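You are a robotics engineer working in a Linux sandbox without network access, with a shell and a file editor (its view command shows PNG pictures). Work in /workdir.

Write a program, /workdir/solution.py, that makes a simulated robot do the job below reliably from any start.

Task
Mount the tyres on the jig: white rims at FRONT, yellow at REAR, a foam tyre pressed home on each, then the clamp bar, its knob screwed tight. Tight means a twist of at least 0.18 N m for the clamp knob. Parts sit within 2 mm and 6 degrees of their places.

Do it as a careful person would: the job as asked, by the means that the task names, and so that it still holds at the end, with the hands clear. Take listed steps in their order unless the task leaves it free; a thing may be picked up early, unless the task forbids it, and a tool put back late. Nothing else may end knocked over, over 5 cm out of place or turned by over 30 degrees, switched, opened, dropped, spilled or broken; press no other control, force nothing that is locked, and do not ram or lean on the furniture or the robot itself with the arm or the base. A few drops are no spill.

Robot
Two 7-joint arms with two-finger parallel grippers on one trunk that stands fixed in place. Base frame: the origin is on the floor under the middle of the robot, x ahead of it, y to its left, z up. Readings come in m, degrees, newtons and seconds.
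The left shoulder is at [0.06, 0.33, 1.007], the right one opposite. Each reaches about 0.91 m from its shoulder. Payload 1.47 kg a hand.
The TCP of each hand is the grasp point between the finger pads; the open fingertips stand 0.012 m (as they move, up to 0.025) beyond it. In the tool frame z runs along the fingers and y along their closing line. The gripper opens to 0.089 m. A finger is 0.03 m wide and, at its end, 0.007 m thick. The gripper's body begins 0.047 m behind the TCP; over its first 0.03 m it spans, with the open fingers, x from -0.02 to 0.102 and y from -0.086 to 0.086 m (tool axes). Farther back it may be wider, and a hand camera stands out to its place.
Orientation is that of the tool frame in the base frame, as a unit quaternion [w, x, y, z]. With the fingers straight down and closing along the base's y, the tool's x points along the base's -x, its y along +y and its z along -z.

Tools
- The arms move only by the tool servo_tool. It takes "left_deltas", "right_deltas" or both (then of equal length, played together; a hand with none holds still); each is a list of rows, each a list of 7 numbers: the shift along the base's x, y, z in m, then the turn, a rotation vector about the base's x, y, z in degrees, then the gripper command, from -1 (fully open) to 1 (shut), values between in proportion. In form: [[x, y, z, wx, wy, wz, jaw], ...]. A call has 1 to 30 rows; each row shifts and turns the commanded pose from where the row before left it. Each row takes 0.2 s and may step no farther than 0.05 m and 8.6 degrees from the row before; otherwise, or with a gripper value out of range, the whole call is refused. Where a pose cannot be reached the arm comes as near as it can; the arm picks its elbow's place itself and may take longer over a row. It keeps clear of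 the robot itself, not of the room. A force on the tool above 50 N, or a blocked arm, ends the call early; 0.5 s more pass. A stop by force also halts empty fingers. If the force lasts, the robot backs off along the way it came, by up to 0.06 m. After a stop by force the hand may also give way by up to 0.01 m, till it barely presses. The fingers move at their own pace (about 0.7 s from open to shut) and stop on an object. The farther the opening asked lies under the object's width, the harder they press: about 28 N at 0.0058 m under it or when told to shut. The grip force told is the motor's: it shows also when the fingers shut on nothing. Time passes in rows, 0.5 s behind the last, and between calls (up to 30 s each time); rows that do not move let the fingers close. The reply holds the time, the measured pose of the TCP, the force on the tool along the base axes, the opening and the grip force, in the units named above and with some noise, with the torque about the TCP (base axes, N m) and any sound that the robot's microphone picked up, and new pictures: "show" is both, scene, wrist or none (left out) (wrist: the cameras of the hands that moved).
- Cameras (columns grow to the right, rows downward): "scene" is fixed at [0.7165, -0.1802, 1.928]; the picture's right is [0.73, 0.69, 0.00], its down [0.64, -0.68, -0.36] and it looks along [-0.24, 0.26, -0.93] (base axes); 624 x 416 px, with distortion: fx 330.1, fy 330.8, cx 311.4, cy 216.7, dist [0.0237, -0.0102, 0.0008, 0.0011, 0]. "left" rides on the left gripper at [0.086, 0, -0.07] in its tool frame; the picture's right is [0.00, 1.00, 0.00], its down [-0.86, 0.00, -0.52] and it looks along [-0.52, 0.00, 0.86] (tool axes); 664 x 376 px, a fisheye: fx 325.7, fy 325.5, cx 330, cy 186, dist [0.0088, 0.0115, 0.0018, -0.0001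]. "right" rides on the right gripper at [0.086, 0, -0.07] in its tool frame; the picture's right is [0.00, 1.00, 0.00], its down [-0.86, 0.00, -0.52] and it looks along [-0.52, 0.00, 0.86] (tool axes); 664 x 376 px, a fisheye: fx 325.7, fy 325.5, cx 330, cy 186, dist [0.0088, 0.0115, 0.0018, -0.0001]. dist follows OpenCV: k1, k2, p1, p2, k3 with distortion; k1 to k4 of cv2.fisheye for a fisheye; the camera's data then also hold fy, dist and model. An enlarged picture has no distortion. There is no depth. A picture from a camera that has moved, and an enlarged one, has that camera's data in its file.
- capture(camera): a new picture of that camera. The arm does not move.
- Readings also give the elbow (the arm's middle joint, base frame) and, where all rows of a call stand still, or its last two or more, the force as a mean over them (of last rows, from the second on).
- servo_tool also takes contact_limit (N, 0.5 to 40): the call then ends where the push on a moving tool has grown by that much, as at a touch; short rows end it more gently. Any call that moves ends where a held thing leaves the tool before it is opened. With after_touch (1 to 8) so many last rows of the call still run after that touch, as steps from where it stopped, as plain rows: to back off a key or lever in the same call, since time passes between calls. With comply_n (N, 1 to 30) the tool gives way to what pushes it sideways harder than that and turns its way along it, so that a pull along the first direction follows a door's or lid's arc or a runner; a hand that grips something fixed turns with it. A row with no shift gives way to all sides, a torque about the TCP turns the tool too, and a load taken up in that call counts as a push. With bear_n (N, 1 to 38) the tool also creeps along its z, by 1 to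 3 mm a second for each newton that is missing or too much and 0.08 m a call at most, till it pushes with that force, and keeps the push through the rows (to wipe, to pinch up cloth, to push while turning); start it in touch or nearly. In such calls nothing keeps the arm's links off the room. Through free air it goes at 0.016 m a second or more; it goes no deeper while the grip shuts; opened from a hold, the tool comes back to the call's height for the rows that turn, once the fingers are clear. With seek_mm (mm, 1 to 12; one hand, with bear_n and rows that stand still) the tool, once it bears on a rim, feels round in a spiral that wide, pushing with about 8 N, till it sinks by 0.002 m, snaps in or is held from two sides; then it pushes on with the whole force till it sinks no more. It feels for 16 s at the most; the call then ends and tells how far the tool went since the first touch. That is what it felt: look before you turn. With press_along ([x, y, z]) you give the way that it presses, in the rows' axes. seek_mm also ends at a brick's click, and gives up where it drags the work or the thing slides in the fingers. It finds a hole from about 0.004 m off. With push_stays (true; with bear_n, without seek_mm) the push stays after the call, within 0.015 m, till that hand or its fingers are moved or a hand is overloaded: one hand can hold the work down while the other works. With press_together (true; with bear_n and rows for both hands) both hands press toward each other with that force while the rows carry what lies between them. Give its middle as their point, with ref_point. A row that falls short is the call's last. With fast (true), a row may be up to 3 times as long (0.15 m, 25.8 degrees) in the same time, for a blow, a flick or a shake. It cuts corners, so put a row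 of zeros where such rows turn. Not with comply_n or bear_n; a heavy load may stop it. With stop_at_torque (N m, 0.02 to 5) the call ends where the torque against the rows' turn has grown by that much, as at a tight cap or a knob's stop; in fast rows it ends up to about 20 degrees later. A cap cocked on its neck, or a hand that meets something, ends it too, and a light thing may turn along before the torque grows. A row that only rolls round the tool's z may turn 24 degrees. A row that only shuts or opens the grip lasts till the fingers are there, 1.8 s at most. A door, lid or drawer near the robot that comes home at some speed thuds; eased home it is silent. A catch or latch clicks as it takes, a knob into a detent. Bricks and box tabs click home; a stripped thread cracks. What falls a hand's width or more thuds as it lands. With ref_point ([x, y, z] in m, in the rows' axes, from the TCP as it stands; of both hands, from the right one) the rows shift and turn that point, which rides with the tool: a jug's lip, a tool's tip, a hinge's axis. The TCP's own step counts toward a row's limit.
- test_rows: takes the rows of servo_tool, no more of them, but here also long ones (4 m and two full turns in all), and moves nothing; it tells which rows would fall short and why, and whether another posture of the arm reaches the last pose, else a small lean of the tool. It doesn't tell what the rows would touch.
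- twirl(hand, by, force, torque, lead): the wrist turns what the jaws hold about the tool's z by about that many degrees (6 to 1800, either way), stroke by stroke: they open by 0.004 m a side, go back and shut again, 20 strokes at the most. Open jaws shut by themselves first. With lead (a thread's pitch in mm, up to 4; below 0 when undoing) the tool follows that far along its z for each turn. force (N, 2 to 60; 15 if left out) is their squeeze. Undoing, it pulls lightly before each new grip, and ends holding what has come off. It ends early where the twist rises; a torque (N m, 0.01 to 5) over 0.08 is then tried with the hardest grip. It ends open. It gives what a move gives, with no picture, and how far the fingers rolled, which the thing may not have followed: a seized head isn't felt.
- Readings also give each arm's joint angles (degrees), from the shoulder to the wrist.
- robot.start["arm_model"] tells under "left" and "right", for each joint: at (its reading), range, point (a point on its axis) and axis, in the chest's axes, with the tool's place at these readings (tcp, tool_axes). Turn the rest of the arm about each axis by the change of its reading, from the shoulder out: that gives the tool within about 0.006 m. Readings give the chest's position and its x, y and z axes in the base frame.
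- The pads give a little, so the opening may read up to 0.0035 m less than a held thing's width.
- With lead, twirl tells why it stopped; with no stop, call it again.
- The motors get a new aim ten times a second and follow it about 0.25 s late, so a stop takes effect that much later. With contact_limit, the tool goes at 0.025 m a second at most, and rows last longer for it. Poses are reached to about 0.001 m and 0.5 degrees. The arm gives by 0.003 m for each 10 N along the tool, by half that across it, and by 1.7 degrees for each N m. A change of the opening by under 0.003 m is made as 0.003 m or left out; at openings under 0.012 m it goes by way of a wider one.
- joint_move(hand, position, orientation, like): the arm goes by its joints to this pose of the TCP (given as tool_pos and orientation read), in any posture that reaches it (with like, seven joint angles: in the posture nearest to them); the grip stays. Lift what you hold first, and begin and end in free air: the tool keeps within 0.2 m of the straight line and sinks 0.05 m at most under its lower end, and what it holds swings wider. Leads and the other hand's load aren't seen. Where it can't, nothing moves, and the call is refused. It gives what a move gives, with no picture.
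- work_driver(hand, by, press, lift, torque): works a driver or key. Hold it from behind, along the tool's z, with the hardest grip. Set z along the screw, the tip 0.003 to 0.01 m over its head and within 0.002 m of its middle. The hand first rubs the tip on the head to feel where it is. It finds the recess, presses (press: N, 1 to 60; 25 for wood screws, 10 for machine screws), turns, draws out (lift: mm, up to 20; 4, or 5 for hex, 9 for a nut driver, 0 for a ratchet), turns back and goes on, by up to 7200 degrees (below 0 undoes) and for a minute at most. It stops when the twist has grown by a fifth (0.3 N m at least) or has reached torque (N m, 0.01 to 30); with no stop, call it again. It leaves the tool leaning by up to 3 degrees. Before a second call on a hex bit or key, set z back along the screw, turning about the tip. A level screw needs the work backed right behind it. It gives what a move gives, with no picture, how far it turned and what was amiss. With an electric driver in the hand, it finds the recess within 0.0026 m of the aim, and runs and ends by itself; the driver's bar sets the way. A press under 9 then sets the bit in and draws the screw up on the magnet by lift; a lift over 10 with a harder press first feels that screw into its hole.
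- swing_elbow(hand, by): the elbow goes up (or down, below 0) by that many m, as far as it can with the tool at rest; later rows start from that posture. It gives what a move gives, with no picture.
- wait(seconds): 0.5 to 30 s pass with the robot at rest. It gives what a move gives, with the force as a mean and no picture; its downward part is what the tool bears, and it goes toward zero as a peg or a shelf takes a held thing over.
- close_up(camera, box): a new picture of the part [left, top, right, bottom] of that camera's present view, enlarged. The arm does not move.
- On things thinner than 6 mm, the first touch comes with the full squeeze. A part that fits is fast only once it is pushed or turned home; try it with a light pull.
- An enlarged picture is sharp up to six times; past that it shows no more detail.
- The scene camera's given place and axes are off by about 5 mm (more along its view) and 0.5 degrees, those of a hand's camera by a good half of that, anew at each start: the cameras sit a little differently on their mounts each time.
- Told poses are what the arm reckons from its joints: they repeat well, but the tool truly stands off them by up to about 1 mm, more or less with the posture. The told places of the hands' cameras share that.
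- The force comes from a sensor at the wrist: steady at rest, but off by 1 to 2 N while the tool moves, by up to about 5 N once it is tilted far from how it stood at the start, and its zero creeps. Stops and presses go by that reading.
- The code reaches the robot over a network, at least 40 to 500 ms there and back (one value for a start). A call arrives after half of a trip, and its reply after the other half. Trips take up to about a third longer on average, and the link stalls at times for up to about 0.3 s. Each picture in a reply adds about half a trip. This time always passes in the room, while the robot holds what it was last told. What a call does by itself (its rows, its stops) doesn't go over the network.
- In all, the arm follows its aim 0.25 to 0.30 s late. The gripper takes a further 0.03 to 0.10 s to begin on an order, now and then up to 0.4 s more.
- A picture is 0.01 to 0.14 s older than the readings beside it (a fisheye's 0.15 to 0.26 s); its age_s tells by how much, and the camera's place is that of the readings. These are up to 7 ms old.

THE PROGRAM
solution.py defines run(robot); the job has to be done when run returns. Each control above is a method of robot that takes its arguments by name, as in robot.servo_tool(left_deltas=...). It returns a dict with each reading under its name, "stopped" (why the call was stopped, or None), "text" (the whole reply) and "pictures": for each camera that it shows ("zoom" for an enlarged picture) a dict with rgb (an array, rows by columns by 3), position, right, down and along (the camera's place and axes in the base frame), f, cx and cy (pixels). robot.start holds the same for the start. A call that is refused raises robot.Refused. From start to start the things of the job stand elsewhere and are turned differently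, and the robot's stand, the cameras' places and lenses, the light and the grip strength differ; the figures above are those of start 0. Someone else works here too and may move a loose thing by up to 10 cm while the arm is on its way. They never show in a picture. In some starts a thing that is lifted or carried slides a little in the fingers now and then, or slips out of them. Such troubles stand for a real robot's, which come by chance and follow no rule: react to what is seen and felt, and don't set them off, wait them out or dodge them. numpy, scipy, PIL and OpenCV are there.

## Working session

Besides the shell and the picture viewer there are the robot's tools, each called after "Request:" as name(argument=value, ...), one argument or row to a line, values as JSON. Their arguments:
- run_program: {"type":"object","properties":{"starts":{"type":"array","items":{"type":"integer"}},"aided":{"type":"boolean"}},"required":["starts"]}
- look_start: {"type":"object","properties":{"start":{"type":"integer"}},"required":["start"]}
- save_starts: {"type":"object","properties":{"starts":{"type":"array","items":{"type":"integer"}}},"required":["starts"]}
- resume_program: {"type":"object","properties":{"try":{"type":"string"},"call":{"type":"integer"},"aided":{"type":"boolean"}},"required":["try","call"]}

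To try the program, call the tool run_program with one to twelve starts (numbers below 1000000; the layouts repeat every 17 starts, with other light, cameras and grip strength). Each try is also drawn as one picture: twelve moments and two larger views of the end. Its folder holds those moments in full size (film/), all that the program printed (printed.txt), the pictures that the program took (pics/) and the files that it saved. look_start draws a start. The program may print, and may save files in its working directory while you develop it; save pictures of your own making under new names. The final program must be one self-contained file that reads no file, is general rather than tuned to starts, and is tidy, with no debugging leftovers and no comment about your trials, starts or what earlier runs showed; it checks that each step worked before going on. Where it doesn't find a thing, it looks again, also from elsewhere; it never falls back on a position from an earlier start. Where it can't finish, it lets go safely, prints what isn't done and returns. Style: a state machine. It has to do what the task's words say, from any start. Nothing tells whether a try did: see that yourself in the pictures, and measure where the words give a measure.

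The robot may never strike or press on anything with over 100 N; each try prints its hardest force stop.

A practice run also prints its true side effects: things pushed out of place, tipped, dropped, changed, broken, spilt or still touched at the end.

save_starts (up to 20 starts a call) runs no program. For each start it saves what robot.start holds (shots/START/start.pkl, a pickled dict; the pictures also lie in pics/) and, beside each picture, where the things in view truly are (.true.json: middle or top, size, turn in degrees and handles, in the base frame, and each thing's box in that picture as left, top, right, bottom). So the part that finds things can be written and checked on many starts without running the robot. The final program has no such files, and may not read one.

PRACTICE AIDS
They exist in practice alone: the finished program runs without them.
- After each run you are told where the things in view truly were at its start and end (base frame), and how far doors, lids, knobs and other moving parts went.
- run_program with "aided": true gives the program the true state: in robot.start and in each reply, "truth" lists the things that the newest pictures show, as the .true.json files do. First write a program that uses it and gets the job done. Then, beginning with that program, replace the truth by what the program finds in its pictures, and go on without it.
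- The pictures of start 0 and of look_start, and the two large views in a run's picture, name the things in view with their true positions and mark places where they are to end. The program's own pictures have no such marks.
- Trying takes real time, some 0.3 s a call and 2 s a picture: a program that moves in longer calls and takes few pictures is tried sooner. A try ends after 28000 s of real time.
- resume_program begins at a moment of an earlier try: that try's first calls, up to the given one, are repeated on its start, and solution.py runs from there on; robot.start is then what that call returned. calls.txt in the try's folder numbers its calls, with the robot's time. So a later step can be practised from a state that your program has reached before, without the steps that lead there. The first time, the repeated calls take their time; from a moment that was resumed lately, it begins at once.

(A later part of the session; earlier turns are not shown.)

```bash
cd /workdir && cat src/a_head.py src/b_things.py src/g_job.py
```

```text
"""Mount four rims, four foam tyres, the clamp bar and its knob on the tyre jig.

Each hand camera is calibrated on the jig's lettering. Every part is then found,
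picked up, measured in the fingers against that lettering, lowered by feel and
checked. Lengths are in metres, angles in degrees, poses are 4 x 4 matrices.
"""
import copy
import enum
import functools
import heapq
import itertools
from dataclasses import dataclass, replace

import cv2
import numpy as np
from scipy.fft import fft2, ifft2
from scipy.ndimage import maximum_filter
from scipy.optimize import least_squares
from scipy.spatial.transform import Rotation

MM = 1e-3


class Trouble(Exception):
    """A step did not work."""


# ---------------------------------------------------------------- geometry

def turn(vector):
    return Rotation.from_rotvec(vector, degrees=True).as_matrix()


def turn_vector(matrix):
    return Rotation.from_matrix(matrix).as_rotvec(degrees=True)


def spin(angle):
    return turn([0, 0, angle])


def wrap(angle, period=360):
    return (angle + period / 2) % period - period / 2


def pose(place, axes=np.eye(3)):
    result = np.eye(4)
    result[:3, :3], result[:3, 3] = axes, place
    return result


def carry(frame, points):
    """Points of a frame, in the frame's parent."""
    return np.asarray(points) @ frame[:3, :3].T + frame[:3, 3]


def raised(frame, height):
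    return pose([0, 0, height]) @ frame


def turned_about(frame, vector, point):
    matrix = turn(vector)
    return pose(point - matrix @ point, matrix) @ frame


def between(corners, stride, sweep, pivot=(0, 0, 0)):
    """Poses from corner to corner, in which the point pivot moves along straight lines."""
    for start, end in itertools.pairwise(corners):
        swing = heading_of(end) - heading_of(start)
        rest = turn_vector(start[:3, :3].T @ spin(-swing) @ end[:3, :3])
        origin, way = carry(start, pivot), carry(end, pivot) - carry(start, pivot)
        count = int(max(np.linalg.norm(way) / stride, np.hypot(swing, np.linalg.norm(rest)) / sweep)) + 1
        for share in np.arange(1, count + 1) / count:
            axes = spin(swing * share) @ start[:3, :3] @ turn(rest * share)
            yield pose(origin + way * share - axes @ pivot, axes)


def heading_of(frame):
    return np.degrees(np.arctan2(frame[1, 0], frame[0, 0]))


def tilt_of(frame):
    return np.degrees(np.arccos(np.clip(frame[2, 2], -1, 1)))


def apart(first, second):
    """Level distance between two poses."""
    return np.linalg.norm(first[:2, 3] - second[:2, 3])


def attitude(heading, lean):
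    """Tool axes: the camera stands toward heading and the fingers lean that way."""
    return spin(heading) @ turn([0, -lean, 0]) @ np.diag([1.0, -1.0, -1.0])


def lean_of(tool):
    return np.degrees(np.arctan2(tool[2, 0], -tool[2, 2]))


# ---------------------------------------------------------------- the things

# An edge shows from above, from below or from outside; a deep one only through the part's mouth.
UP, DOWN, OUT, DEEP = 1, 2, 4, 8


def circle(radius, height, count, shows=UP, middle=(0, 0)):
    """Rows of an outline: point (mm), counterclockwise tangent, from where it shows."""
    angle = (np.arange(count) + 0.5) * 2 * np.pi / count
    cos, sin, one = np.cos(angle), np.sin(angle), np.ones(count)
    return np.column_stack([middle[0] + radius * cos, middle[1] + radius * sin, height * one,
                            -sin, cos, 0 * one, shows * one])


def line(start, end, count, shows):
    rest = np.r_[np.subtract(end, start) / np.linalg.norm(np.subtract(end, start)), shows]
    return np.column_stack([np.linspace(start, end, count), np.tile(rest, (count, 1))])


@dataclass(frozen=True, eq=False)
class Shape:
    """A part's measures. Its frame lies in the middle of its underside."""
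    outline: np.ndarray
    height: float
    width: float            # between the fingers
    mouth: float            # radius of the opening through which deep edges show
    rings: tuple            # radii of the top face's edges
    core: tuple             # radius and height (mm) of a circle within its material
    symmetry: float         # it looks the same when turned by this much; 0 if round
    reversible: bool        # either face may be up
    floor: float            # the fingertips stay this far above its underside
    bite: float             # from the fingertips to the middle of the grip
    grips: tuple            # shifts of the grip (mm), the best first
    length: float = 0.0     # of its straight middle line, along its x

    def hull(self):
        """Points on its underside and top."""
        ring = circle(self.width / 2, 0, 12)[:, :3]
        along = np.linspace(-0.5, 0.5, int(self.length / 0.03) + 1) * self.length
        return np.vstack([ring * scale + [x, 0, z] for x in along for z in (0, self.height) for scale in (1, 0.4)])

    def plain(self):
        """A round shape without the holes that lie off its axis."""
        coaxial = np.abs((self.outline[:, :2] * self.outline[:, 3:5]).sum(1)) < 1e-6
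        return replace(self, outline=self.outline[coaxial], symmetry=0)


RIM = Shape(
    outline=np.vstack(
        [circle(23.8, 26, 60, UP | OUT), circle(22.53, 26, 60), circle(2.46, 18.86, 12, UP | DEEP),
         circle(27, 0, 60, DOWN | OUT), circle(27, 1.52, 60, OUT), circle(22.53, 0, 60, DOWN)]
        + [circle(4.35, 18.86, 20, UP | DOWN | DEEP, spin(60 * k)[:2, 0] * 15.54) for k in range(6)]),
    height=26 * MM, width=50 * MM, mouth=22.5 * MM, rings=(22.5, 24.5), core=(9, 18),
    symmetry=60, reversible=False, floor=5 * MM, bite=9 * MM, grips=((0, 0, 0), (0, 0, 9)))
TYRE = Shape(
    outline=np.vstack(
        [circle(radius, height, 60, shows) for radius in (26.16, 29.5) for height, shows in ((24, UP), (0, DOWN))]
        + [circle(25.14, height, 60, UP | DOWN | DEEP) for height in (1, 23)]
        + [circle(31, height, 60, OUT) for height in (1.5, 22.5)]),
    height=24 * MM, width=62 * MM, mouth=26.1 * MM, rings=(25.5, 30.5), core=(28, 22),
    symmetry=0, reversible=True, floor=4 * MM, bite=9 * MM, grips=((0, 0, 0), (0, 0, 10)))
BAR = Shape(
    outline=np.vstack(
        [edge for height, face in ((9.9, UP), (0.1, DOWN)) for side in (-1, 1) for edge in (
            line([side * 165, side * 10.95, height], [side * -165, side * 10.95, height], 67, face | OUT),
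            line([side * 169.8, side * -7, height], [side * 169.8, side * 7, height], 8, face | OUT),
            circle(3.3, height, 20, face, (side * 162, 0)))]
        + [circle(3.6, 9.8, 40, UP), circle(3.6, 0.2, 40, DOWN)]),
    height=10 * MM, width=22 * MM, mouth=0.0, rings=(), core=(7, 7),
    symmetry=180, reversible=True, floor=2 * MM, bite=4 * MM, length=318 * MM,
    grips=((0, 0, 0), (30, 0, 0), (-30, 0, 0), (55, 0, 0), (-55, 0, 0)))
KNOB = Shape(
    outline=np.vstack(
        [circle(14.6, 20, 90, UP | OUT), circle(3.78, 20, 24), circle(3.26, 19.47, 24, UP | DEEP),
         circle(14.6, 6.1, 24, DOWN), circle(9.5, 0, 40, DOWN), circle(2.6, 0, 12, DOWN)]),
    height=20 * MM, width=30 * MM, mouth=3.8 * MM, rings=(14.6,), core=(9, 17),
    symmetry=0, reversible=False, floor=4 * MM, bite=9 * MM, grips=((0, 0, 0), (0, 0, 9)))
SHAPES = {'white rim': RIM, 'yellow rim': RIM, 'foam tyre': TYRE, 'clamp bar': BAR, 'clamp knob': KNOB}

# The jig's frame lies on its plate at the foot of the stud, with y toward FRONT.
PLATE_SIZE = (340 * MM, 80 * MM)
PLATE_MIDDLE = -4.5 * MM
PLATE_HEIGHT = 12 * MM
STUD_TOP, PIN_TOP, AXLE_TOP, WHEEL_TOP = 49.5 * MM, 39.5 * MM, 22 * MM, 26 * MM
PIN_Y = 162 * MM
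PEGS = {'FRONT outer': 124.3 * MM, 'FRONT inner': 46.1 * MM,
        'REAR inner': -46.1 * MM, 'REAR outer': -124.3 * MM}
THREAD_PITCH, THREAD_LENGTH = 1 * MM, 6 * MM
# FRONT, TYRE JIG and REAR: the centroid (mm) and area (square mm) of the letters that stand alone.
LETTERS = np.array([
    [-37.00, 106.00, 39], [-37.58, 96.24, 56], [-37.92, 85.57, 53], [-37.94, 75.23, 49],
    [-36.64, 65.97, 32], [-38.19, 6.90, 34], [-38.44, 0.04, 30], [-38.77, -10.05, 20],
    [-38.42, -13.81, 12], [-38.54, -19.01, 31], [-37.62, -69.79, 57], [-37.98, -79.25, 51],
    [-38.32, -89.79, 47], [-37.62, -99.75, 57]])
LETTER_POINTS = np.column_stack([LETTERS[:, :2] * MM, np.zeros(len(LETTERS))])
LETTER_ROW = np.array([-38 * MM, 0, 0])
BENCH_HEIGHT = 0.82     # only to rectify the first pictures; the calibration measures it


@dataclass(eq=False)
class Part:
    name: str
    frame: np.ndarray
    astray: bool = False    # it has been handled or searched for, and may lie anyhow

    @property
    def shape(self):
        return SHAPES[self.name]

    @property
    def middle(self):
        return carry(self.frame, [0, 0, self.shape.height / 2])

    @property
    def top(self):
        return carry(self.frame, self.shape.hull)[:, 2].max()

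    @property
    def bottom(self):
        return 2 * self.middle[2] - self.top

    def overlaps(self, other):
        return np.linalg.norm((self.middle - other.middle)[:2]) < 0.35 * (self.shape.width + other.shape.width)


# ---------------------------------------------------------------- the job

SQUEEZE = 12 * MM       # the fingers are asked to close this far under a part's width
TWIST_ASKED, TWIST_AIMED_AT = 0.18, 0.26    # N m
MOST_SETBACKS, MOST_STATES = 20, 300


class State(enum.Enum):
    """Each state is a method of Job that returns the next state."""
    FIND_JIG = 'find_jig'
    CALIBRATE = 'calibrate'
    SURVEY = 'survey'
    SEARCH = 'search'
    CHOOSE = 'choose'
    DRAG = 'drag'
    APPROACH = 'approach'
    GRASP = 'grasp'
    CARRY = 'carry'
    SET_DOWN = 'set_down'
    SEAT = 'seat'
    PRESS = 'press'
    SCREW = 'screw'
    RELEASE = 'release'
    CHECK = 'check'
    RECOVER = 'recover'
    FINISH = 'finish'


class Job:
    def __init__(self, robot):
        self.robot = robot
        self.arms = [Arm(robot, 'left'), Arm(robot, 'right')]
        self.to_do = list(STEPS)
        self.loose, self.mounted = [], []
        self.jig_guesses = self.guess_jig()
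        self.rough_jig = None
        self.spots = []         # where a lost part is still to be searched for
        self.failed = []        # tool poses at which the present step went wrong
        self.plan = None
        self.held = None        # the part's frame in the tool's
        self.goal = None        # the plan's goal as seen from the hand's present posture
        self.unloaded = 0.0     # the upward force on the tool before the part touched
        self.carrying = False   # the part is in the hand and not yet on its seat
        self.fast = False       # it has been pressed or screwed home

    @property
    def step(self):
        return self.to_do[0]

    def run(self):
        state, setbacks = State.FIND_JIG, 0
        for _ in range(MOST_STATES):
            if state is State.FINISH or (setbacks > MOST_SETBACKS and not self.carrying):
                break
            setbacks += state in (State.RECOVER, State.DRAG, State.SET_DOWN)
            try:
                state = getattr(self, state.value)()
            except (Trouble, self.robot.Refused) as trouble:
                print(f'{state.name}: {trouble}')
                state = State.FIND_JIG if self.arms[-1].jig is None else State.RECOVER
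        self.finish()

    # ---- helpers

    def use(self, arm):
        for other in self.arms:
            if other is not arm:
                other.park()
        return arm

    def arm_near(self, point):
        return self.use(min(self.arms, key=lambda arm: np.linalg.norm(point - arm.shoulder)))

    def guess_jig(self):
        """Rough frames of the jig, from the scene camera first and then from the hands."""
        def overviews():
            height, width = self.robot.start['pictures']['scene']['rgb'].shape[:2]
            yield View(self.robot.close_up(camera='scene', box=[0, 0, width, height])['pictures']['zoom'])
            for y in (0.05, -0.05, 0.3, -0.3):
                point = np.array([0.55, y, BENCH_HEIGHT])
                arm = self.arm_near(point)
                arm.go(arm.viewpoint(point, 0.45, 0, 31), within=0.01)
                yield arm.look(point, 1)

        for arm in self.arms:
            arm.unfold()
        for view in overviews():
            jig = spot_jig(view)
            if jig is not None:
                yield jig
                yield jig @ pose([2 * PLATE_MIDDLE, 0, 0], spin(180))

    def record(self, parts):
        """Enter parts in the list of loose ones; True if any was not known to be there."""
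        news = False
        for part in parts:
            known = [other for other in self.loose if other.overlaps(part)]
            if any(other.overlaps(part) for other in self.mounted) or any(
                    other.name == part.name and apart(other.frame, part.frame) < 6 * MM for other in known):
                continue
            self.loose = [other for other in self.loose if other not in known] + [part]
            news = True
        return news

    def missing(self):
        """The names of the parts still needed whose places are not all known."""
        needed, known = [step.name for step in self.to_do], [part.name for part in self.loose]
        return [name for name in SHAPES if known.count(name) < needed.count(name)]

    def others(self, part):
        return [other for other in self.loose + self.mounted if other is not part]

    def planner(self, arm, part):
        return Planner(arm, part, self.others(part), self.failed)

    def search_from(self, point):
        """Begin a search at a point; it goes on over the nearest spots of the bench."""
        first = np.r_[point[:2], self.arms[0].jig[2, 3] + 20 * MM]
        rest = np.r_[self.arms[0].jig[:2, 3], first[2]] + grid([0.12, 0.42, 0], [0.12, 0.14, 1])
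        self.spots = [first, *sorted(rest, key=lambda spot: np.linalg.norm(spot - first))]
        return State.SEARCH

    def lose(self):
        """Forget where the part in question lay and search for it below the hand."""
        plan, self.plan = self.plan, None
        self.loose.remove(plan.part)
        return self.search_from(plan.arm.tool[:3, 3])

    def hover(self, tool):
        """Bring the empty hand above a pose, doing the turn on the near side of the jig."""
        arm = self.plan.arm
        tool = arm.within_reach(above(arm, tool, self.plan.part))
        near = [pose([min(0, arm.jig[0, 3] - end[0, 3]), 0, 0]) @ end for end in (arm.tool, tool)]
        arm.go(*near, tool)

    def sight(self, guess, leeway):
        """Look at the part in question: its frame (None if it isn't there) and the picture."""
        arm, shape = self.plan.arm, self.plan.part.shape
        view = arm.look(carry(guess, [0, 0, shape.height / 2]), 0.13)
        frame, score = locate([view], shape, guess, leeway, heading_of(arm.tool))
        return frame if score > STILL_SEEN else None, view

    def sight_goal(self, view):
        """Take the goal from the lettering in this picture, so that the arm's own errors drop out."""
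        jig = self.plan.arm.jig
        letters, pixels = read_letters(view, jig, 4 * MM)
        if len(letters) >= 3:
            self.goal = fit_jig([(view, letters, pixels)], jig, 1)[0] @ np.linalg.inv(jig) @ self.plan.goal

    def measure_held(self):
        """See how the part sits in the fingers and where its goal lies."""
        arm = self.plan.arm
        frame, view = self.sight(arm.tool @ self.held, (7, 3, 7, 1.5, 7))
        if frame is None or not arm.holds(self.plan.part.shape.width):
            raise Trouble(f'the {self.plan.part.name} is not in the fingers as it was taken')
        self.held = np.linalg.inv(arm.tool) @ frame
        self.sight_goal(view)

    def gap(self):
        """How far the held part stands above its goal."""
        return (self.plan.arm.tool @ self.held)[2, 3] - self.goal[2, 3]

    def let_go(self):
        arm, part = self.plan.arm, self.plan.part
        self.carrying = False
        arm.grip(part.shape.width + PLAY)
        arm.go(arm.within_reach(above(arm, arm.tool, part)))

    def fastening(self):
        """The state that follows once the part rests on its seat."""
        self.plan.part.frame = raised(self.goal, self.step.proud)
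        return {'foam tyre': State.PRESS, 'clamp knob': State.SCREW}.get(self.step.name, State.RELEASE)

    # ---- states

    def find_jig(self):
        self.rough_jig = next(self.jig_guesses, None)
        return State.FINISH if self.rough_jig is None else State.CALIBRATE

    def calibrate(self):
        """Each arm reads the jig's lettering from several sides."""
        for arm in self.arms:
            self.use(arm)
            arm.mount, arm.jig, readings = np.zeros(6), None, []
            for y, heading, lean in ((0, -60, 31), (0.04, -90, 0), (0.05, 0, 0), (0.04, 90, 0),
                                     (0.03, 60, 31), (-0.05, -70, 15)):
                point = carry(self.rough_jig, LETTER_ROW) + [0, y * arm.side, 0]
                arm.go(arm.viewpoint(point, 0.22, heading * arm.side, lean), within=0.01)
                view = arm.look(point, 0.13)
                letters, pixels = read_letters(view, self.rough_jig, 10 * MM if readings else 25 * MM)
                if len(letters) >= 5:
                    readings.append((view, letters, pixels))
                    self.rough_jig, mount, miss = fit_jig(readings, self.rough_jig, 20, 3)
            if len(readings) < 4 or miss > 0.4:
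                raise Trouble("the jig's lettering can't be read")
            arm.jig, arm.mount = self.rough_jig, mount
        return State.SURVEY

    def survey(self):
        """Look over the bench till all parts are known."""
        for x, y in ((-0.1, -0.28), (-0.1, 0), (-0.1, 0.28), (-0.02, 0.14), (-0.02, -0.14), (-0.02, -0.42), (-0.02, 0.42)):
            if self.missing():
                point = self.arms[0].bench[:3, 3] + [x, y, 0]
                arm = self.arm_near(point)
                arm.go(arm.viewpoint(point, 0.42, 0, 31), within=0.01)
                area = pose(arm.bench[:3, 3] + [0, y, 0])
                self.record(find_parts(arm.look(point, 1), (RIM, TYRE, KNOB, BAR), area, (0.26, 0.3)))
        return State.CHOOSE

    def search(self):
        """Look at the next spot from three sides, for a part that may lie at any tilt and height."""
        name = self.step.name
        if not self.spots:
            if any(part.name == name for part in self.loose):
                return State.CHOOSE
            print(f'no loose {name} is to be found')
            return State.FINISH
        point, views = self.spots.pop(0), []
        arm = self.arm_near(point)
        arm.asked = FULL_OPENING
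        arm.rise(point[2] + 0.1)
        for heading, lean in ((-70, 5), (0, 40), (70, 5)):
            arm.go(arm.viewpoint(point, 0.33, heading, lean), within=0.01)
            views.append(arm.look(point, 0.16))
        part = find_stray(views, name, point, self.loose + self.mounted)
        if part:
            part.frame = raised(part.frame, max(0, arm.bench[2, 3] - part.bottom))
            self.loose.append(part)
        return State.SEARCH if not part and name in self.missing() else State.CHOOSE

    def choose(self):
        """Pick the part, the arm and the grip. A part gone astray comes first: it may lie in the way."""
        parts = [part for part in self.loose if part.name == self.step.name]
        if not parts:
            return self.search_from(self.arms[0].jig[:3, 3])
        planners = [self.planner(arm, part) for arm in self.arms
                    for part in [part for part in parts if part.astray] or parts]
        plans = [planner.mounting(self.step.frame(planner.arm.jig)) for planner in planners]
        if min(plan.cost for plan in plans) > AWKWARD:
            plans += [replace(plan, cost=plan.cost + AWKWARD) for plan in map(Planner.righting, planners)]
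        self.plan = min(plans, key=lambda plan: plan.cost)
        return State.APPROACH if self.plan.cost < HOPELESS else State.DRAG

    def drag(self):
        """Set the shut fingertips on a part that they can't get round, and draw it toward free space."""
        part = self.plan.part
        arm = self.plan.arm = self.arm_near(part.middle)
        tip = pose([*part.middle[:2], arm.bench[2, 3] + 2 * MM], attitude(arm.bearing(part.middle), 20))
        tool = tip @ pose([FINGER_HALF_WIDTH, 0, -finger_length(0)])
        arm.asked = 0
        self.hover(tool)
        arm.follow([tool], stride=3 * MM, contact_limit=4)
        offset = part.middle[0] - arm.jig[0, 3]
        way = np.sign(np.copysign(LANE + 20 * MM, offset - 15 * MM) - offset)
        arm.follow([pose([way * 30 * MM, 0, 0]) @ arm.tool], stride=4 * MM, contact_limit=10)
        arm.rise(arm.tool[2, 3] + 40 * MM)
        return self.lose()

    def approach(self):
        """Hover over the part and see whether it and its neighbours still lie as known."""
        arm, part = self.use(self.plan.arm), self.plan.part
        arm.asked = part.shape.width + PLAY
        self.hover(part.frame @ self.plan.grip)
        frame, view = self.sight(part.frame, (7, 7, 4, 3, 3) if part.astray else (7, 7, 2, 0.5, 0.5))
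        around = find_parts(view, (RIM, TYRE, KNOB), pose([*part.middle[:2], arm.bench[2, 3]]), (0.15, 0.15))
        if frame is None:
            search = self.lose()
            self.record([] if part.astray else around)
            return search if part.astray or part.name in self.missing() else State.CHOOSE
        turned = abs(heading_of(np.linalg.inv(part.frame) @ frame)) > 6
        part.frame = frame
        news = self.record([other for other in around if not other.overlaps(part)])
        return State.CHOOSE if news or turned else State.GRASP

    def grasp(self):
        arm, part, grip = self.plan.arm, self.plan.part, self.plan.grip
        arm.go(arm.within_reach(above(arm, part.frame @ grip, part)), within=1.2 * MM)
        if not arm.follow([part.frame @ grip], stride=5 * MM, contact_limit=6):
            raise Trouble(f'the fingers met something on the way to the {part.name}')
        frame, _ = self.sight(part.frame, (4, 4, 3, 2, 2) if part.astray else (4, 4, 2, 0.5, 0.5))
        if frame is None:
            raise Trouble(f'the {part.name} is not between the fingers')
        self.unloaded, part.astray = arm.force[2], True
        arm.grip(part.shape.width - SQUEEZE)
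        if not arm.holds(part.shape.width):
            raise Trouble(f'the fingers did not close on the {part.name}')
        # The closing fingers have centred and squared it.
        seen = np.linalg.inv(arm.tool) @ frame
        self.held = aligned(pose(seen[:3, 3] * [1, 0, 1], grip[:3, :3].T), seen, 0)
        self.goal, self.fast, arm.snaps = self.plan.goal, False, 0
        if (self.step.proud and self.plan.final and apart(frame, self.goal) < 4 * MM and tilt_of(frame) < 4
                and self.gap() < self.step.proud + 3 * MM):
            return self.fastening()
        self.carrying = True
        return State.CARRY

    def carry(self):
        """Lift the part by feel and bring it above its goal."""
        arm, part = self.plan.arm, self.plan.part
        points = np.vstack([hand_points(part.shape.width), carry(self.held, part.shape.hull)])
        way = route(arm, self.plan.goal @ np.linalg.inv(self.held), points, obstacles(arm.jig, self.others(part)))
        if not arm.follow(way[:1], stride=5 * MM, contact_limit=12):
            raise Trouble(f'the {arm.name} arm was {arm.stopped}')
        arm.go(*way)
        if not self.plan.final:
            return State.SET_DOWN
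        self.measure_held()
        return State.SEAT

    def set_down(self):
        """Lower the part by feel onto whatever is below it, and leave it there."""
        arm, part = self.plan.arm, self.plan.part
        self.carrying = False
        part.frame = arm.tool @ self.held
        arm.follow([raised(arm.tool, arm.bench[2, 3] - part.bottom - 8 * MM)], stride=3 * MM, contact_limit=4)
        part.frame = arm.tool @ self.held
        self.let_go()
        return self.lose()

    def seat(self):
        """Aim from just above and lower by feel; where the part catches, lift and aim a little aside."""
        arm, step, shape = self.plan.arm, self.step, self.plan.part.shape
        hover = step.entry - step.seat + 4 * MM

        def tool(height, aside=(0, 0)):
            return pose([*np.multiply(aside, MM), height]) @ self.goal @ np.linalg.inv(self.held)

        for aside in ((0, 0), (0, 0), (1, 0), (-1, 0), (0, 1), (0, -1)):
            arm.go(tool(hover), within=1.5 * MM, stride=0.015)
            self.measure_held()
            arm.go(tool(hover, aside), within=0.6 * MM, lever=max(shape.length, shape.width) / 2)
            self.unloaded = arm.force[2]
            arm.follow([tool(step.proud - 4 * MM, aside)], stride=2.5 * MM, contact_limit=7)
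            if not arm.holds(shape.width):
                raise Trouble(f'the {step.name} left the fingers')
            if self.gap() < step.proud + 2.2 * MM:
                self.carrying = False
                return self.fastening()
            arm.bear(self.unloaded)
        raise Trouble(f'the {step.name} does not go down')

    def press(self):
        """Push the tyre home; harder if its snap was not heard."""
        arm = self.plan.arm
        arm.bear(self.unloaded + 15)
        if arm.snaps == 0:
            arm.bear(self.unloaded + 28)
        self.fast = arm.snaps > 0 or (self.gap() < 2 * MM and arm.force[2] > self.unloaded + 20)
        return State.RELEASE

    def screw(self):
        """Turn the knob clockwise in long strokes, and once it resists in short ones till it is tight."""
        arm = self.plan.arm
        arm.bear(self.unloaded + 3)
        start, travel = arm.tool, np.clip(self.gap(), 0, THREAD_LENGTH)
        pivot = self.held[:3, 3] * [1, 0, 1]
        axis = carry(start, pivot)

        def tool(angle, turned):
            return raised(turned_about(start, [0, 0, angle], axis), -min(THREAD_PITCH * turned / 360, travel))

        def limit(way):
            angle = 0
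            while abs(heading_of(start) + angle) < 170 and arm.reaches(tool(angle + way, 0)):
                angle += way
            return angle

        first, last = limit(5), limit(-5)
        angle, turned, zero, twists = 0, 0, arm.twist(axis), []
        while len(twists) < 4 or np.mean(twists[-4:]) < TWIST_AIMED_AT:
            if len(twists) > 24 or turned > 360 * (THREAD_LENGTH / THREAD_PITCH + 4):
                break
            if angle - last < 15:
                arm.grip(KNOB.width + PLAY)
                arm.go(tool(first, turned), within=1 * MM, pivot=pivot)
                angle, zero = first, arm.twist(axis)
                arm.grip(KNOB.width - SQUEEZE)
                if not arm.holds(KNOB.width):
                    raise Trouble('the fingers did not close on the knob')
            stroke, limits = (15, {}) if twists else (angle - last, {'stop_at_torque': 0.2})
            arm.follow([tool(angle - stroke, turned + stroke)], pivot=pivot, settle=0, **limits)
            reached = heading_of(arm.tool) - heading_of(start)
            angle, turned = reached, turned + max(angle - reached, 5)
            twists.append(arm.twist(axis) - zero)
            if not arm.stopped and max(twists[-4:]) < 0.08:
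                twists = []
        self.fast = len(twists) >= 4 and np.mean(twists[-4:]) >= TWIST_ASKED
        return State.RELEASE

    def release(self):
        arm = self.plan.arm
        if arm.force[2] > self.unloaded + 4:
            arm.bear(self.unloaded + 2)
        self.let_go()
        return State.CHECK

    def check(self):
        """See that the part has stayed where it belongs."""
        part = self.plan.part
        frame, view = self.sight(raised(self.goal, 2 * MM), (3, 3, 6, 0.5, 0.5))
        self.sight_goal(view)
        if frame is None:
            raise Trouble(f'the {part.name} is not seen in its place')
        part.frame = frame
        askew = part.shape.symmetry and abs(wrap(heading_of(frame) - heading_of(self.goal), part.shape.symmetry))
        if apart(frame, self.goal) > 2 * MM or frame[2, 3] > self.goal[2, 3] + 2.5 * MM or askew > 4.5:
            raise Trouble(f'the {part.name} is not seated')
        if self.step.proud and not self.fast:
            raise Trouble(f'the {part.name} is not fast yet')
        part.frame = self.plan.goal
        self.loose.remove(part)
        self.mounted.append(part)
        self.to_do.pop(0)
        self.plan, self.failed = None, []
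        return State.CHOOSE if self.to_do else State.FINISH

    def recover(self):
        """Empty the hand, on a free spot if it can get there. A part that it has handled is looked for anew."""
        plan = self.plan
        if plan is None:
            return State.SEARCH if self.spots else State.CHOOSE
        if plan.grip is not None:
            self.failed += [plan.part.frame @ plan.grip, plan.goal @ plan.grip]
        if self.carrying and plan.arm.holds(plan.part.shape.width):
            if not plan.final:
                return State.SET_DOWN
            self.plan = self.planner(plan.arm, plan.part).parking(np.linalg.inv(self.held))
            return State.CARRY
        self.let_go()
        return self.lose() if plan.part.astray else State.CHOOSE

    def finish(self):
        """Leave with empty hands and tell what is left."""
        moves = [self.set_down if self.carrying else self.let_go] if self.plan else []
        for move in moves + [arm.park for arm in self.arms]:
            try:
                move()
            except (Trouble, self.robot.Refused) as trouble:
                print(f'FINISH: {trouble}')
        print('Not done: ' + '; '.join(map(str, self.to_do)) if self.to_do else 'All parts are mounted.')


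def run(robot):
    Job(robot).run()
```

```bash
cd /workdir && cat src/e_arm.py src/f_plan.py
```

```text
# ---------------------------------------------------------------- the arms

FULL_OPENING = 88.9 * MM
FINGER_HALF_WIDTH = 15 * MM
WRIST_LENGTH = 0.247        # from the wrist's centre to the TCP
ARM_REACH = 0.718           # from the shoulder to the wrist's centre
ROLL_RANGE = 150            # of the last joint, with some to spare
STIFFNESS = 1.7 / MM        # upright, in newtons


def finger_length(opening):
    """How far the fingertips stand beyond the TCP; they swing on links."""
    return np.sqrt(0.055 ** 2 - (opening / 2 - 0.009) ** 2) - 0.030


class Arm:
    def __init__(self, robot, name):
        self.robot, self.name = robot, name
        self.side = 1 if name == 'left' else -1
        self.shoulder = np.array([0.06, 0.33 * self.side, 1.007])
        self.asked = FULL_OPENING
        self.snaps = 0
        self.note(robot.start)
        self.lens = robot.start['pictures'][name]
        told = View(self.lens)
        self.camera = np.linalg.inv(self.tool) @ pose(told.eye, told.axes.T)
        self.mount = np.zeros(6)    # the camera's mounting error
        self.jig = None             # the jig's frame by this arm's reckoning
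        self.parked = False

    def note(self, reply):
        w, x, y, z = reply[self.name + '_orientation']
        self.tool = pose(reply[self.name + '_tool_pos'], Rotation.from_quat([x, y, z, w]).as_matrix())
        self.force = np.array(reply[self.name + '_force'])
        self.torque = np.array(reply[self.name + '_wrist_torque'])
        self.opening = reply[self.name + '_opening']
        self.stopped = reply.get('stopped')
        self.snaps += 'snap' in reply.get('text', '').partition('heard:')[2]

    @property
    def bench(self):
        """The bench's frame under the stud."""
        return raised(self.jig, -PLATE_HEIGHT)

    def bearing(self, place):
        return np.degrees(np.arctan2(*(place - self.shoulder)[1::-1]))

    def stretch(self, tool):
        """How far a tool pose lies beyond the arm's reach; below 0 within it."""
        return np.linalg.norm(carry(tool, [0, 0, -WRIST_LENGTH]) - self.shoulder) - ARM_REACH

    def reaches(self, tool):
        """Whether the arm takes a tool pose with room left for corrections."""
        headings = heading_of(tool) - np.array([0, self.bearing(tool[:3, 3])])
        return self.stretch(tool) < -8 * MM and np.abs(headings).max() < ROLL_RANGE

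    def within_reach(self, tool):
        """The pose, drawn level toward the shoulder as far as needed."""
        inward = -spin(self.bearing(tool[:3, 3]))[:, 0]
        while self.stretch(tool) > 0:
            tool = pose(inward * 2 * MM) @ tool
        return tool

    def send(self, steps, settle=1, **limits):
        """Play rows of shift and turn; False if something stopped them."""
        self.parked = False
        jaw = float(np.clip(1 - 2 * self.asked / FULL_OPENING, -1, 1))
        rows = [[*map(float, step), jaw] for step in [*steps, *np.zeros((settle, 6))]]
        for first in range(0, len(rows), 30):
            self.note(self.robot.servo_tool(**{self.name + '_deltas': rows[first:first + 30]}, **limits))
            if self.stopped:
                return False
        return True

    def follow(self, goals, stride=0.04, pivot=(0, 0, 0), **limits):
        """Go through poses; False if something stopped the move."""
        tools = [self.tool, *map(self.within_reach, between([self.tool, *goals], stride, 8, pivot))]
        return self.send([np.r_[there[:3, 3] - here[:3, 3], turn_vector(there[:3, :3] @ here[:3, :3].T)]
                          for here, there in itertools.pairwise(tools)], **limits)

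    def go(self, *goals, within=4 * MM, lever=0.04, **options):
        """Go through poses in free air, and repeat the last till all within lever of the TCP is near enough."""
        for _ in range(5):
            if not self.follow(goals, **options):
                raise Trouble(f'the {self.name} arm was {self.stopped}')
            if np.linalg.norm(self.force) > 15:
                raise Trouble(f'the {self.name} arm has met something')
            goals = goals[-1:]
            shift = (goals[0][:3, 3] - self.tool[:3, 3]) * [1, 1, 0.5]
            swing = np.radians(turn_vector(goals[0][:3, :3] @ self.tool[:3, :3].T)) * [0.04, 0.04, lever]
            miss = max(np.linalg.norm(shift), np.linalg.norm(swing))
            if miss < within:
                return
        if miss > 4 * MM:
            raise Trouble(f'the {self.name} arm falls short of its goal')

    def bear(self, force):
        """Move up or down till the upward force on the tool is about this."""
        for _ in range(4):
            missing = force - self.force[2]
            if abs(missing) < 1.5:
                return
            rows = int(abs(missing) / 3) + 1
            self.send([np.r_[0, 0, -missing / STIFFNESS / rows, 0, 0, 0]] * rows)

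    def twist(self, axis):
        """The torque on the tool about the upright through a point."""
        return self.torque[2] + np.cross(self.tool[:3, 3] - axis, self.force)[2]

    def grip(self, opening):
        self.asked = opening
        self.send([np.zeros(6)] * 2)

    def holds(self, width):
        return self.asked < width and abs(self.opening - width) < 5 * MM

    def look(self, point, radius):
        """An enlarged picture of a ball round a point."""
        seen = carry(np.linalg.inv(self.tool @ self.camera), point)
        aside = np.hypot(*seen[:2]) + 1e-9
        middle = [self.lens['cx'], self.lens['cy']] + self.lens['f'] * np.arctan2(aside, seen[2]) * seen[:2] / aside
        size = np.array(self.lens['rgb'].shape[1::-1])
        half = int(np.clip(self.lens['f'] * np.arctan2(radius, np.linalg.norm(seen)), 60, size[1] // 2))
        middle = np.clip(middle, half, size - half).astype(int)
        reply = self.robot.close_up(camera=self.name, box=[*(middle - half).tolist(), *(middle + half).tolist()])
        return View(reply['pictures']['zoom']).corrected(self.mount)

    def viewpoint(self, point, distance, heading, lean):
        """The tool pose from which the camera looks at a point."""
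        axes = attitude(heading, lean)
        return self.within_reach(pose(point - axes @ carry(self.camera, [0, 0, distance]), axes))

    def rest_pose(self):
        return pose([0.32, 0.47 * self.side, 1.1], attitude(-30 * self.side, 0))

    def unfold(self):
        """Take the rest pose with the elbow up and the last joint near its middle."""
        rest = self.rest_pose()
        bearing = self.bearing(rest[:3, 3])
        x, y, z, w = Rotation.from_matrix(rest[:3, :3]).as_quat().tolist()
        like = [-bearing * self.side, 0, 0, 110, 0, 80, (heading_of(rest) - bearing) * self.side]
        try:
            self.note(self.robot.joint_move(hand=self.name, position=rest[:3, 3].tolist(),
                                            orientation=[w, x, y, z], like=[float(q) for q in like]))
        except self.robot.Refused:
            self.go(rest, within=0.01)
        self.parked = True

    def rise(self, height):
        if self.tool[2, 3] < height:
            self.go(self.within_reach(raised(self.tool, height - self.tool[2, 3])), within=0.02)

    def park(self):
        if not self.parked:
            self.rise(1.0)
            self.go(self.rest_pose(), within=0.02)
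            self.parked = True


# ---------------------------------------------------------------- planning

PLAY = 8 * MM           # the fingers open this much wider than a part
HOVER = 15 * MM         # under empty fingers
HEADROOM = 10 * MM      # under carried parts
LANE = 85 * MM          # they travel at least this far in front of the stud
CROWDED_FROM = 0.14     # this far behind the jig other things may stand
LEANS = (-20, 55)       # that the hand can take close to the bench
AWKWARD, HOPELESS = 12, 50      # costs of a plan


@dataclass(frozen=True)
class Step:
    name: str
    where: str
    y: float
    seat: float         # height of the part's underside above the plate in the end,
    entry: float        # and when it first meets the jig
    proud: float = 0.0  # it rests this far above its seat till it is pressed or screwed home

    def frame(self, jig):
        return jig @ pose([0, self.y, self.seat], spin(90))

    def __str__(self):
        return f'{self.name} on the {self.where}'


STEPS = (
    [Step('white rim' if y > 0 else 'yellow rim', f'{peg} peg', y, 0, AXLE_TOP) for peg, y in PEGS.items()]
    + [Step('foam tyre', f'{peg} rim', y, 1.5 * MM, WHEEL_TOP, 1 * MM) for peg, y in PEGS.items()]
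    + [Step('clamp bar', 'wheels', 0, WHEEL_TOP, STUD_TOP),
       Step('clamp knob', 'stud', 0, WHEEL_TOP + BAR.height, STUD_TOP, THREAD_LENGTH)])


@dataclass
class Plan:
    cost: float
    arm: Arm
    part: Part
    grip: np.ndarray    # the tool in the part's frame
    goal: np.ndarray    # the part's frame when it is let go
    final: bool = True  # else it is only stood on the bench, to be taken anew


def aligned(frame, like, symmetry):
    """A part's frame, turned as near to the heading of another as its symmetry allows."""
    angle = heading_of(np.linalg.inv(frame) @ like)
    return frame @ pose([0, 0, 0], spin(angle - wrap(angle, symmetry) if symmetry else angle))


def grip_pose(shape, heading, lean):
    """The tool in the frame of the part that it holds."""
    axes = attitude(heading, lean)
    short = shape.floor + shape.bite * abs(axes[2, 2]) + FINGER_HALF_WIDTH * abs(axes[2, 0])
    middle = short if abs(lean) <= 90 else shape.height - short
    return pose([0, 0, middle] - axes[:, 2] * (finger_length(shape.width) - shape.bite), axes)


@functools.cache
def hand_points(opening):
    """Points on the fingers, knuckles, body and camera, in the tool's frame."""
    inner, tip = opening / 2 / MM, finger_length(opening) / MM
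    pieces = [(np.linspace(-15, 15, 5), (inner, inner + 8.5), tip - np.linspace(0, 40, 5)),
              ((-15, 0, 15), [inner + 17], [tip - 42]),
              ((-20, 20), np.linspace(0, inner + 42, 4), [-47]),
              ((60, 102), (0, 45), [-47])]
    half = np.array([point for piece in pieces for point in itertools.product(*piece)]) * MM
    return np.vstack([half, half * [1, -1, 1]])


def obstacles(jig, parts):
    """Upright rounded blocks: the frame on top, the half size of the core, the radius round it."""
    blocks = [(jig @ pose([PLATE_MIDDLE, 0, 0]), (PLATE_SIZE[1] / 2, PLATE_SIZE[0] / 2), 0)]
    posts = [(0, STUD_TOP), (PIN_Y, PIN_TOP), (-PIN_Y, PIN_TOP)] + [(y, AXLE_TOP) for y in PEGS.values()]
    blocks += [(jig @ pose([0, y, top]), (0, 0), 4 * MM) for y, top in posts]
    return blocks + [(pose([*part.middle[:2], part.top], spin(heading_of(part.frame))),
                      (part.shape.length / 2, 0), part.shape.width / 2) for part in parts]


def distances(points, blocks):
    """How far points lie beside, and how far above, each block."""
    beside, above = [], []
    for frame, half_size, radius in blocks:
        local = carry(np.linalg.inv(frame), points)
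        beyond = np.abs(local[..., :2]) - half_size
        beside.append(np.linalg.norm(np.maximum(beyond, 0), axis=-1) + np.minimum(beyond.max(-1), 0) - radius)
        above.append(local[..., 2])
    return np.array(beside), np.array(above)


def clearance(clouds, blocks):
    """For each cloud of points, its distance from the nearest block."""
    return np.maximum(*distances(clouds, blocks)).min((0, -1))


def above(arm, tool, part):
    """A tool pose, lifted along the fingers' faces till they clear the part and the jig."""
    lift = max(part.top, arm.jig[2, 3] + STUD_TOP) + HOVER - carry(tool, hand_points(part.shape.width))[:, 2].min()
    up = [0, 0, 1] - tool[:3, 1] * tool[2, 1]
    return pose(up / up[2] * max(lift, 0)) @ tool


def route(arm, end, points, blocks):
    """Tool poses that take points on the tool along the jig's near side, low over all in their way."""
    lane = [pose([min(0, arm.jig[0, 3] - LANE - tool[0, 3]), 0, 0]) @ tool
            for tool in (arm.tool, end) if apart(arm.tool, end) > 60 * MM]
    tools = [arm.tool, *between([arm.tool, *lane, end], 0.035, 7.5)]
    clouds = np.array([carry(tool, points) for tool in tools])
    beside, over = distances(clouds, blocks)
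    over = np.minimum(np.where(beside < 15 * MM, over, np.inf).min(0), clouds[..., 2] - arm.bench[2, 3] - RIM.height)
    heights = maximum_filter(np.array(tools)[:, 2, 3] + HEADROOM - over.min(1), 3)
    return [raised(tool, height - tool[2, 3]) for tool, height in zip(tools, heights)]


class Planner:
    """Finds the least awkward ways for one arm to handle one part among the others."""

    def __init__(self, arm, part, others, failed):
        self.arm, self.part, self.shape = arm, part, part.shape
        self.blocks = obstacles(arm.jig, others)
        self.failed = failed    # tool poses at which something went wrong
        self.turns = np.arange(0, 360, 180 if part.shape.length else 7.5)

    def grips(self, lean, shift):
        return np.array([pose(np.array(shift) * MM) @ grip_pose(self.shape, t, lean) for t in self.turns])

    def costs(self, tools):
        """How awkward each tool pose is; infinite where the arm can't take it and lift from it."""
        arm = self.arm
        points = np.array([carry(tool, hand_points(self.shape.width + PLAY)) for tool in tools])
        room = clearance(points, self.blocks) / MM
        overhang = (points[..., 0].max(1) - arm.jig[0, 3] - CROWDED_FROM) / MM
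        costs = (np.maximum(8 - room, 0) ** 2 / 8 + np.maximum(overhang, 0) / 5 + 20 * np.abs(tools[:, 2, 1])
                 + np.linalg.norm(tools[:, :3, 3] - arm.shoulder, axis=1))
        for other in self.failed:
            costs += 1.5 * (np.abs(tools - other)[:, :3].max(1) < [0.3, 0.3, 0.3, 0.02]).all(1)
        free = (room > 1) & (points[..., 2].min(1) > arm.bench[2, 3])
        return np.where([clear and LEANS[0] - 1 < lean_of(tool) < LEANS[1] + 1
                         and arm.reaches(tool) and arm.reaches(above(arm, tool, self.part))
                         for tool, clear in zip(tools, free)], costs, np.inf)

    def mounting(self, target):
        """The plan that brings the part straight to a target frame."""
        arm, shape, turns = self.arm, self.shape, self.turns
        source = aligned(self.part.frame, target, shape.symmetry)
        unsuited = (turns[:, None] - turns) % (360 if shape.length else shape.symmetry or 7.5) != 0
        inward = np.sign(arm.jig[1, 3] - target[1, 3] - 10 * MM * arm.side)
        best = Plan(np.inf, arm, self.part, None, None)
        for lean, shift in itertools.product(range(0, 41, 10), shape.grips):
            base_cost = lean / 8 + np.linalg.norm(shift) ** 0.5
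            if base_cost >= best.cost:
                continue
            grips = self.grips(lean, shift)
            picks, places = source @ grips, target @ grips
            # With the camera toward the jig's middle the lettering shows beside the part.
            place_costs = self.costs(places) + 1 - places[:, 1, 0] * inward
            swings = np.subtract.outer(*[[heading_of(tool) for tool in tools] for tools in (picks, places)])
            costs = base_cost + self.costs(picks)[:, None] + place_costs + np.abs(swings) / 200
            costs[unsuited] = np.inf
            i, j = np.unravel_index(costs.argmin(), costs.shape)
            if costs[i, j] < best.cost:
                grip = np.linalg.inv(self.part.frame) @ picks[i]
                best = Plan(costs[i, j], arm, self.part, grip, places[j] @ np.linalg.inv(grip))
        return best

    def parking(self, grip, cost=0.0):
        """The plan that stands the part, held so, on a free spot as upright as the hand allows."""
        arm, hull = self.arm, self.shape.hull
        axes = attitude(-90 * arm.side, np.clip(lean_of(grip), *LEANS)) @ grip[:3, :3].T
        lowest = (np.vstack([hull, carry(grip, hand_points(self.shape.width + PLAY))]) @ axes[2]).min()
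        spots = arm.bench[:3, 3] + [-0.115, 0, 0.1 * MM - lowest] + grid([0.015, 0.3, 0], [0.015, 0.05, 1])
        frames = np.array([pose(spot, axes) for spot in spots])
        room = distances(np.array([carry(frame, hull) for frame in frames]), self.blocks)[0].min((0, -1)) / MM
        costs = (np.minimum(self.costs(frames @ grip), HOPELESS) + np.maximum(20 - room, 0) / 2
                 + 4 * np.linalg.norm(spots - arm.bench[:3, 3], axis=1))
        goal = frames[costs.argmin()]
        return Plan(cost + costs.min(), arm, self.part, grip, goal, final=False)

    def righting(self):
        """The plan that takes the part as it lies and parks it."""
        options = []
        for lean, shift in itertools.product(range(-170, 171, 10), self.shape.grips):
            grips = self.grips(lean, shift)
            costs = (self.costs(self.part.frame @ grips) + np.linalg.norm(shift) ** 0.5
                     + abs(lean - np.clip(lean, *LEANS)) / 6 + abs(lean) / 40)
            options.append((costs.min(), grips[costs.argmin()]))
        cost, grip = min(options, key=lambda option: option[0])
        return self.parking(grip, cost)
```

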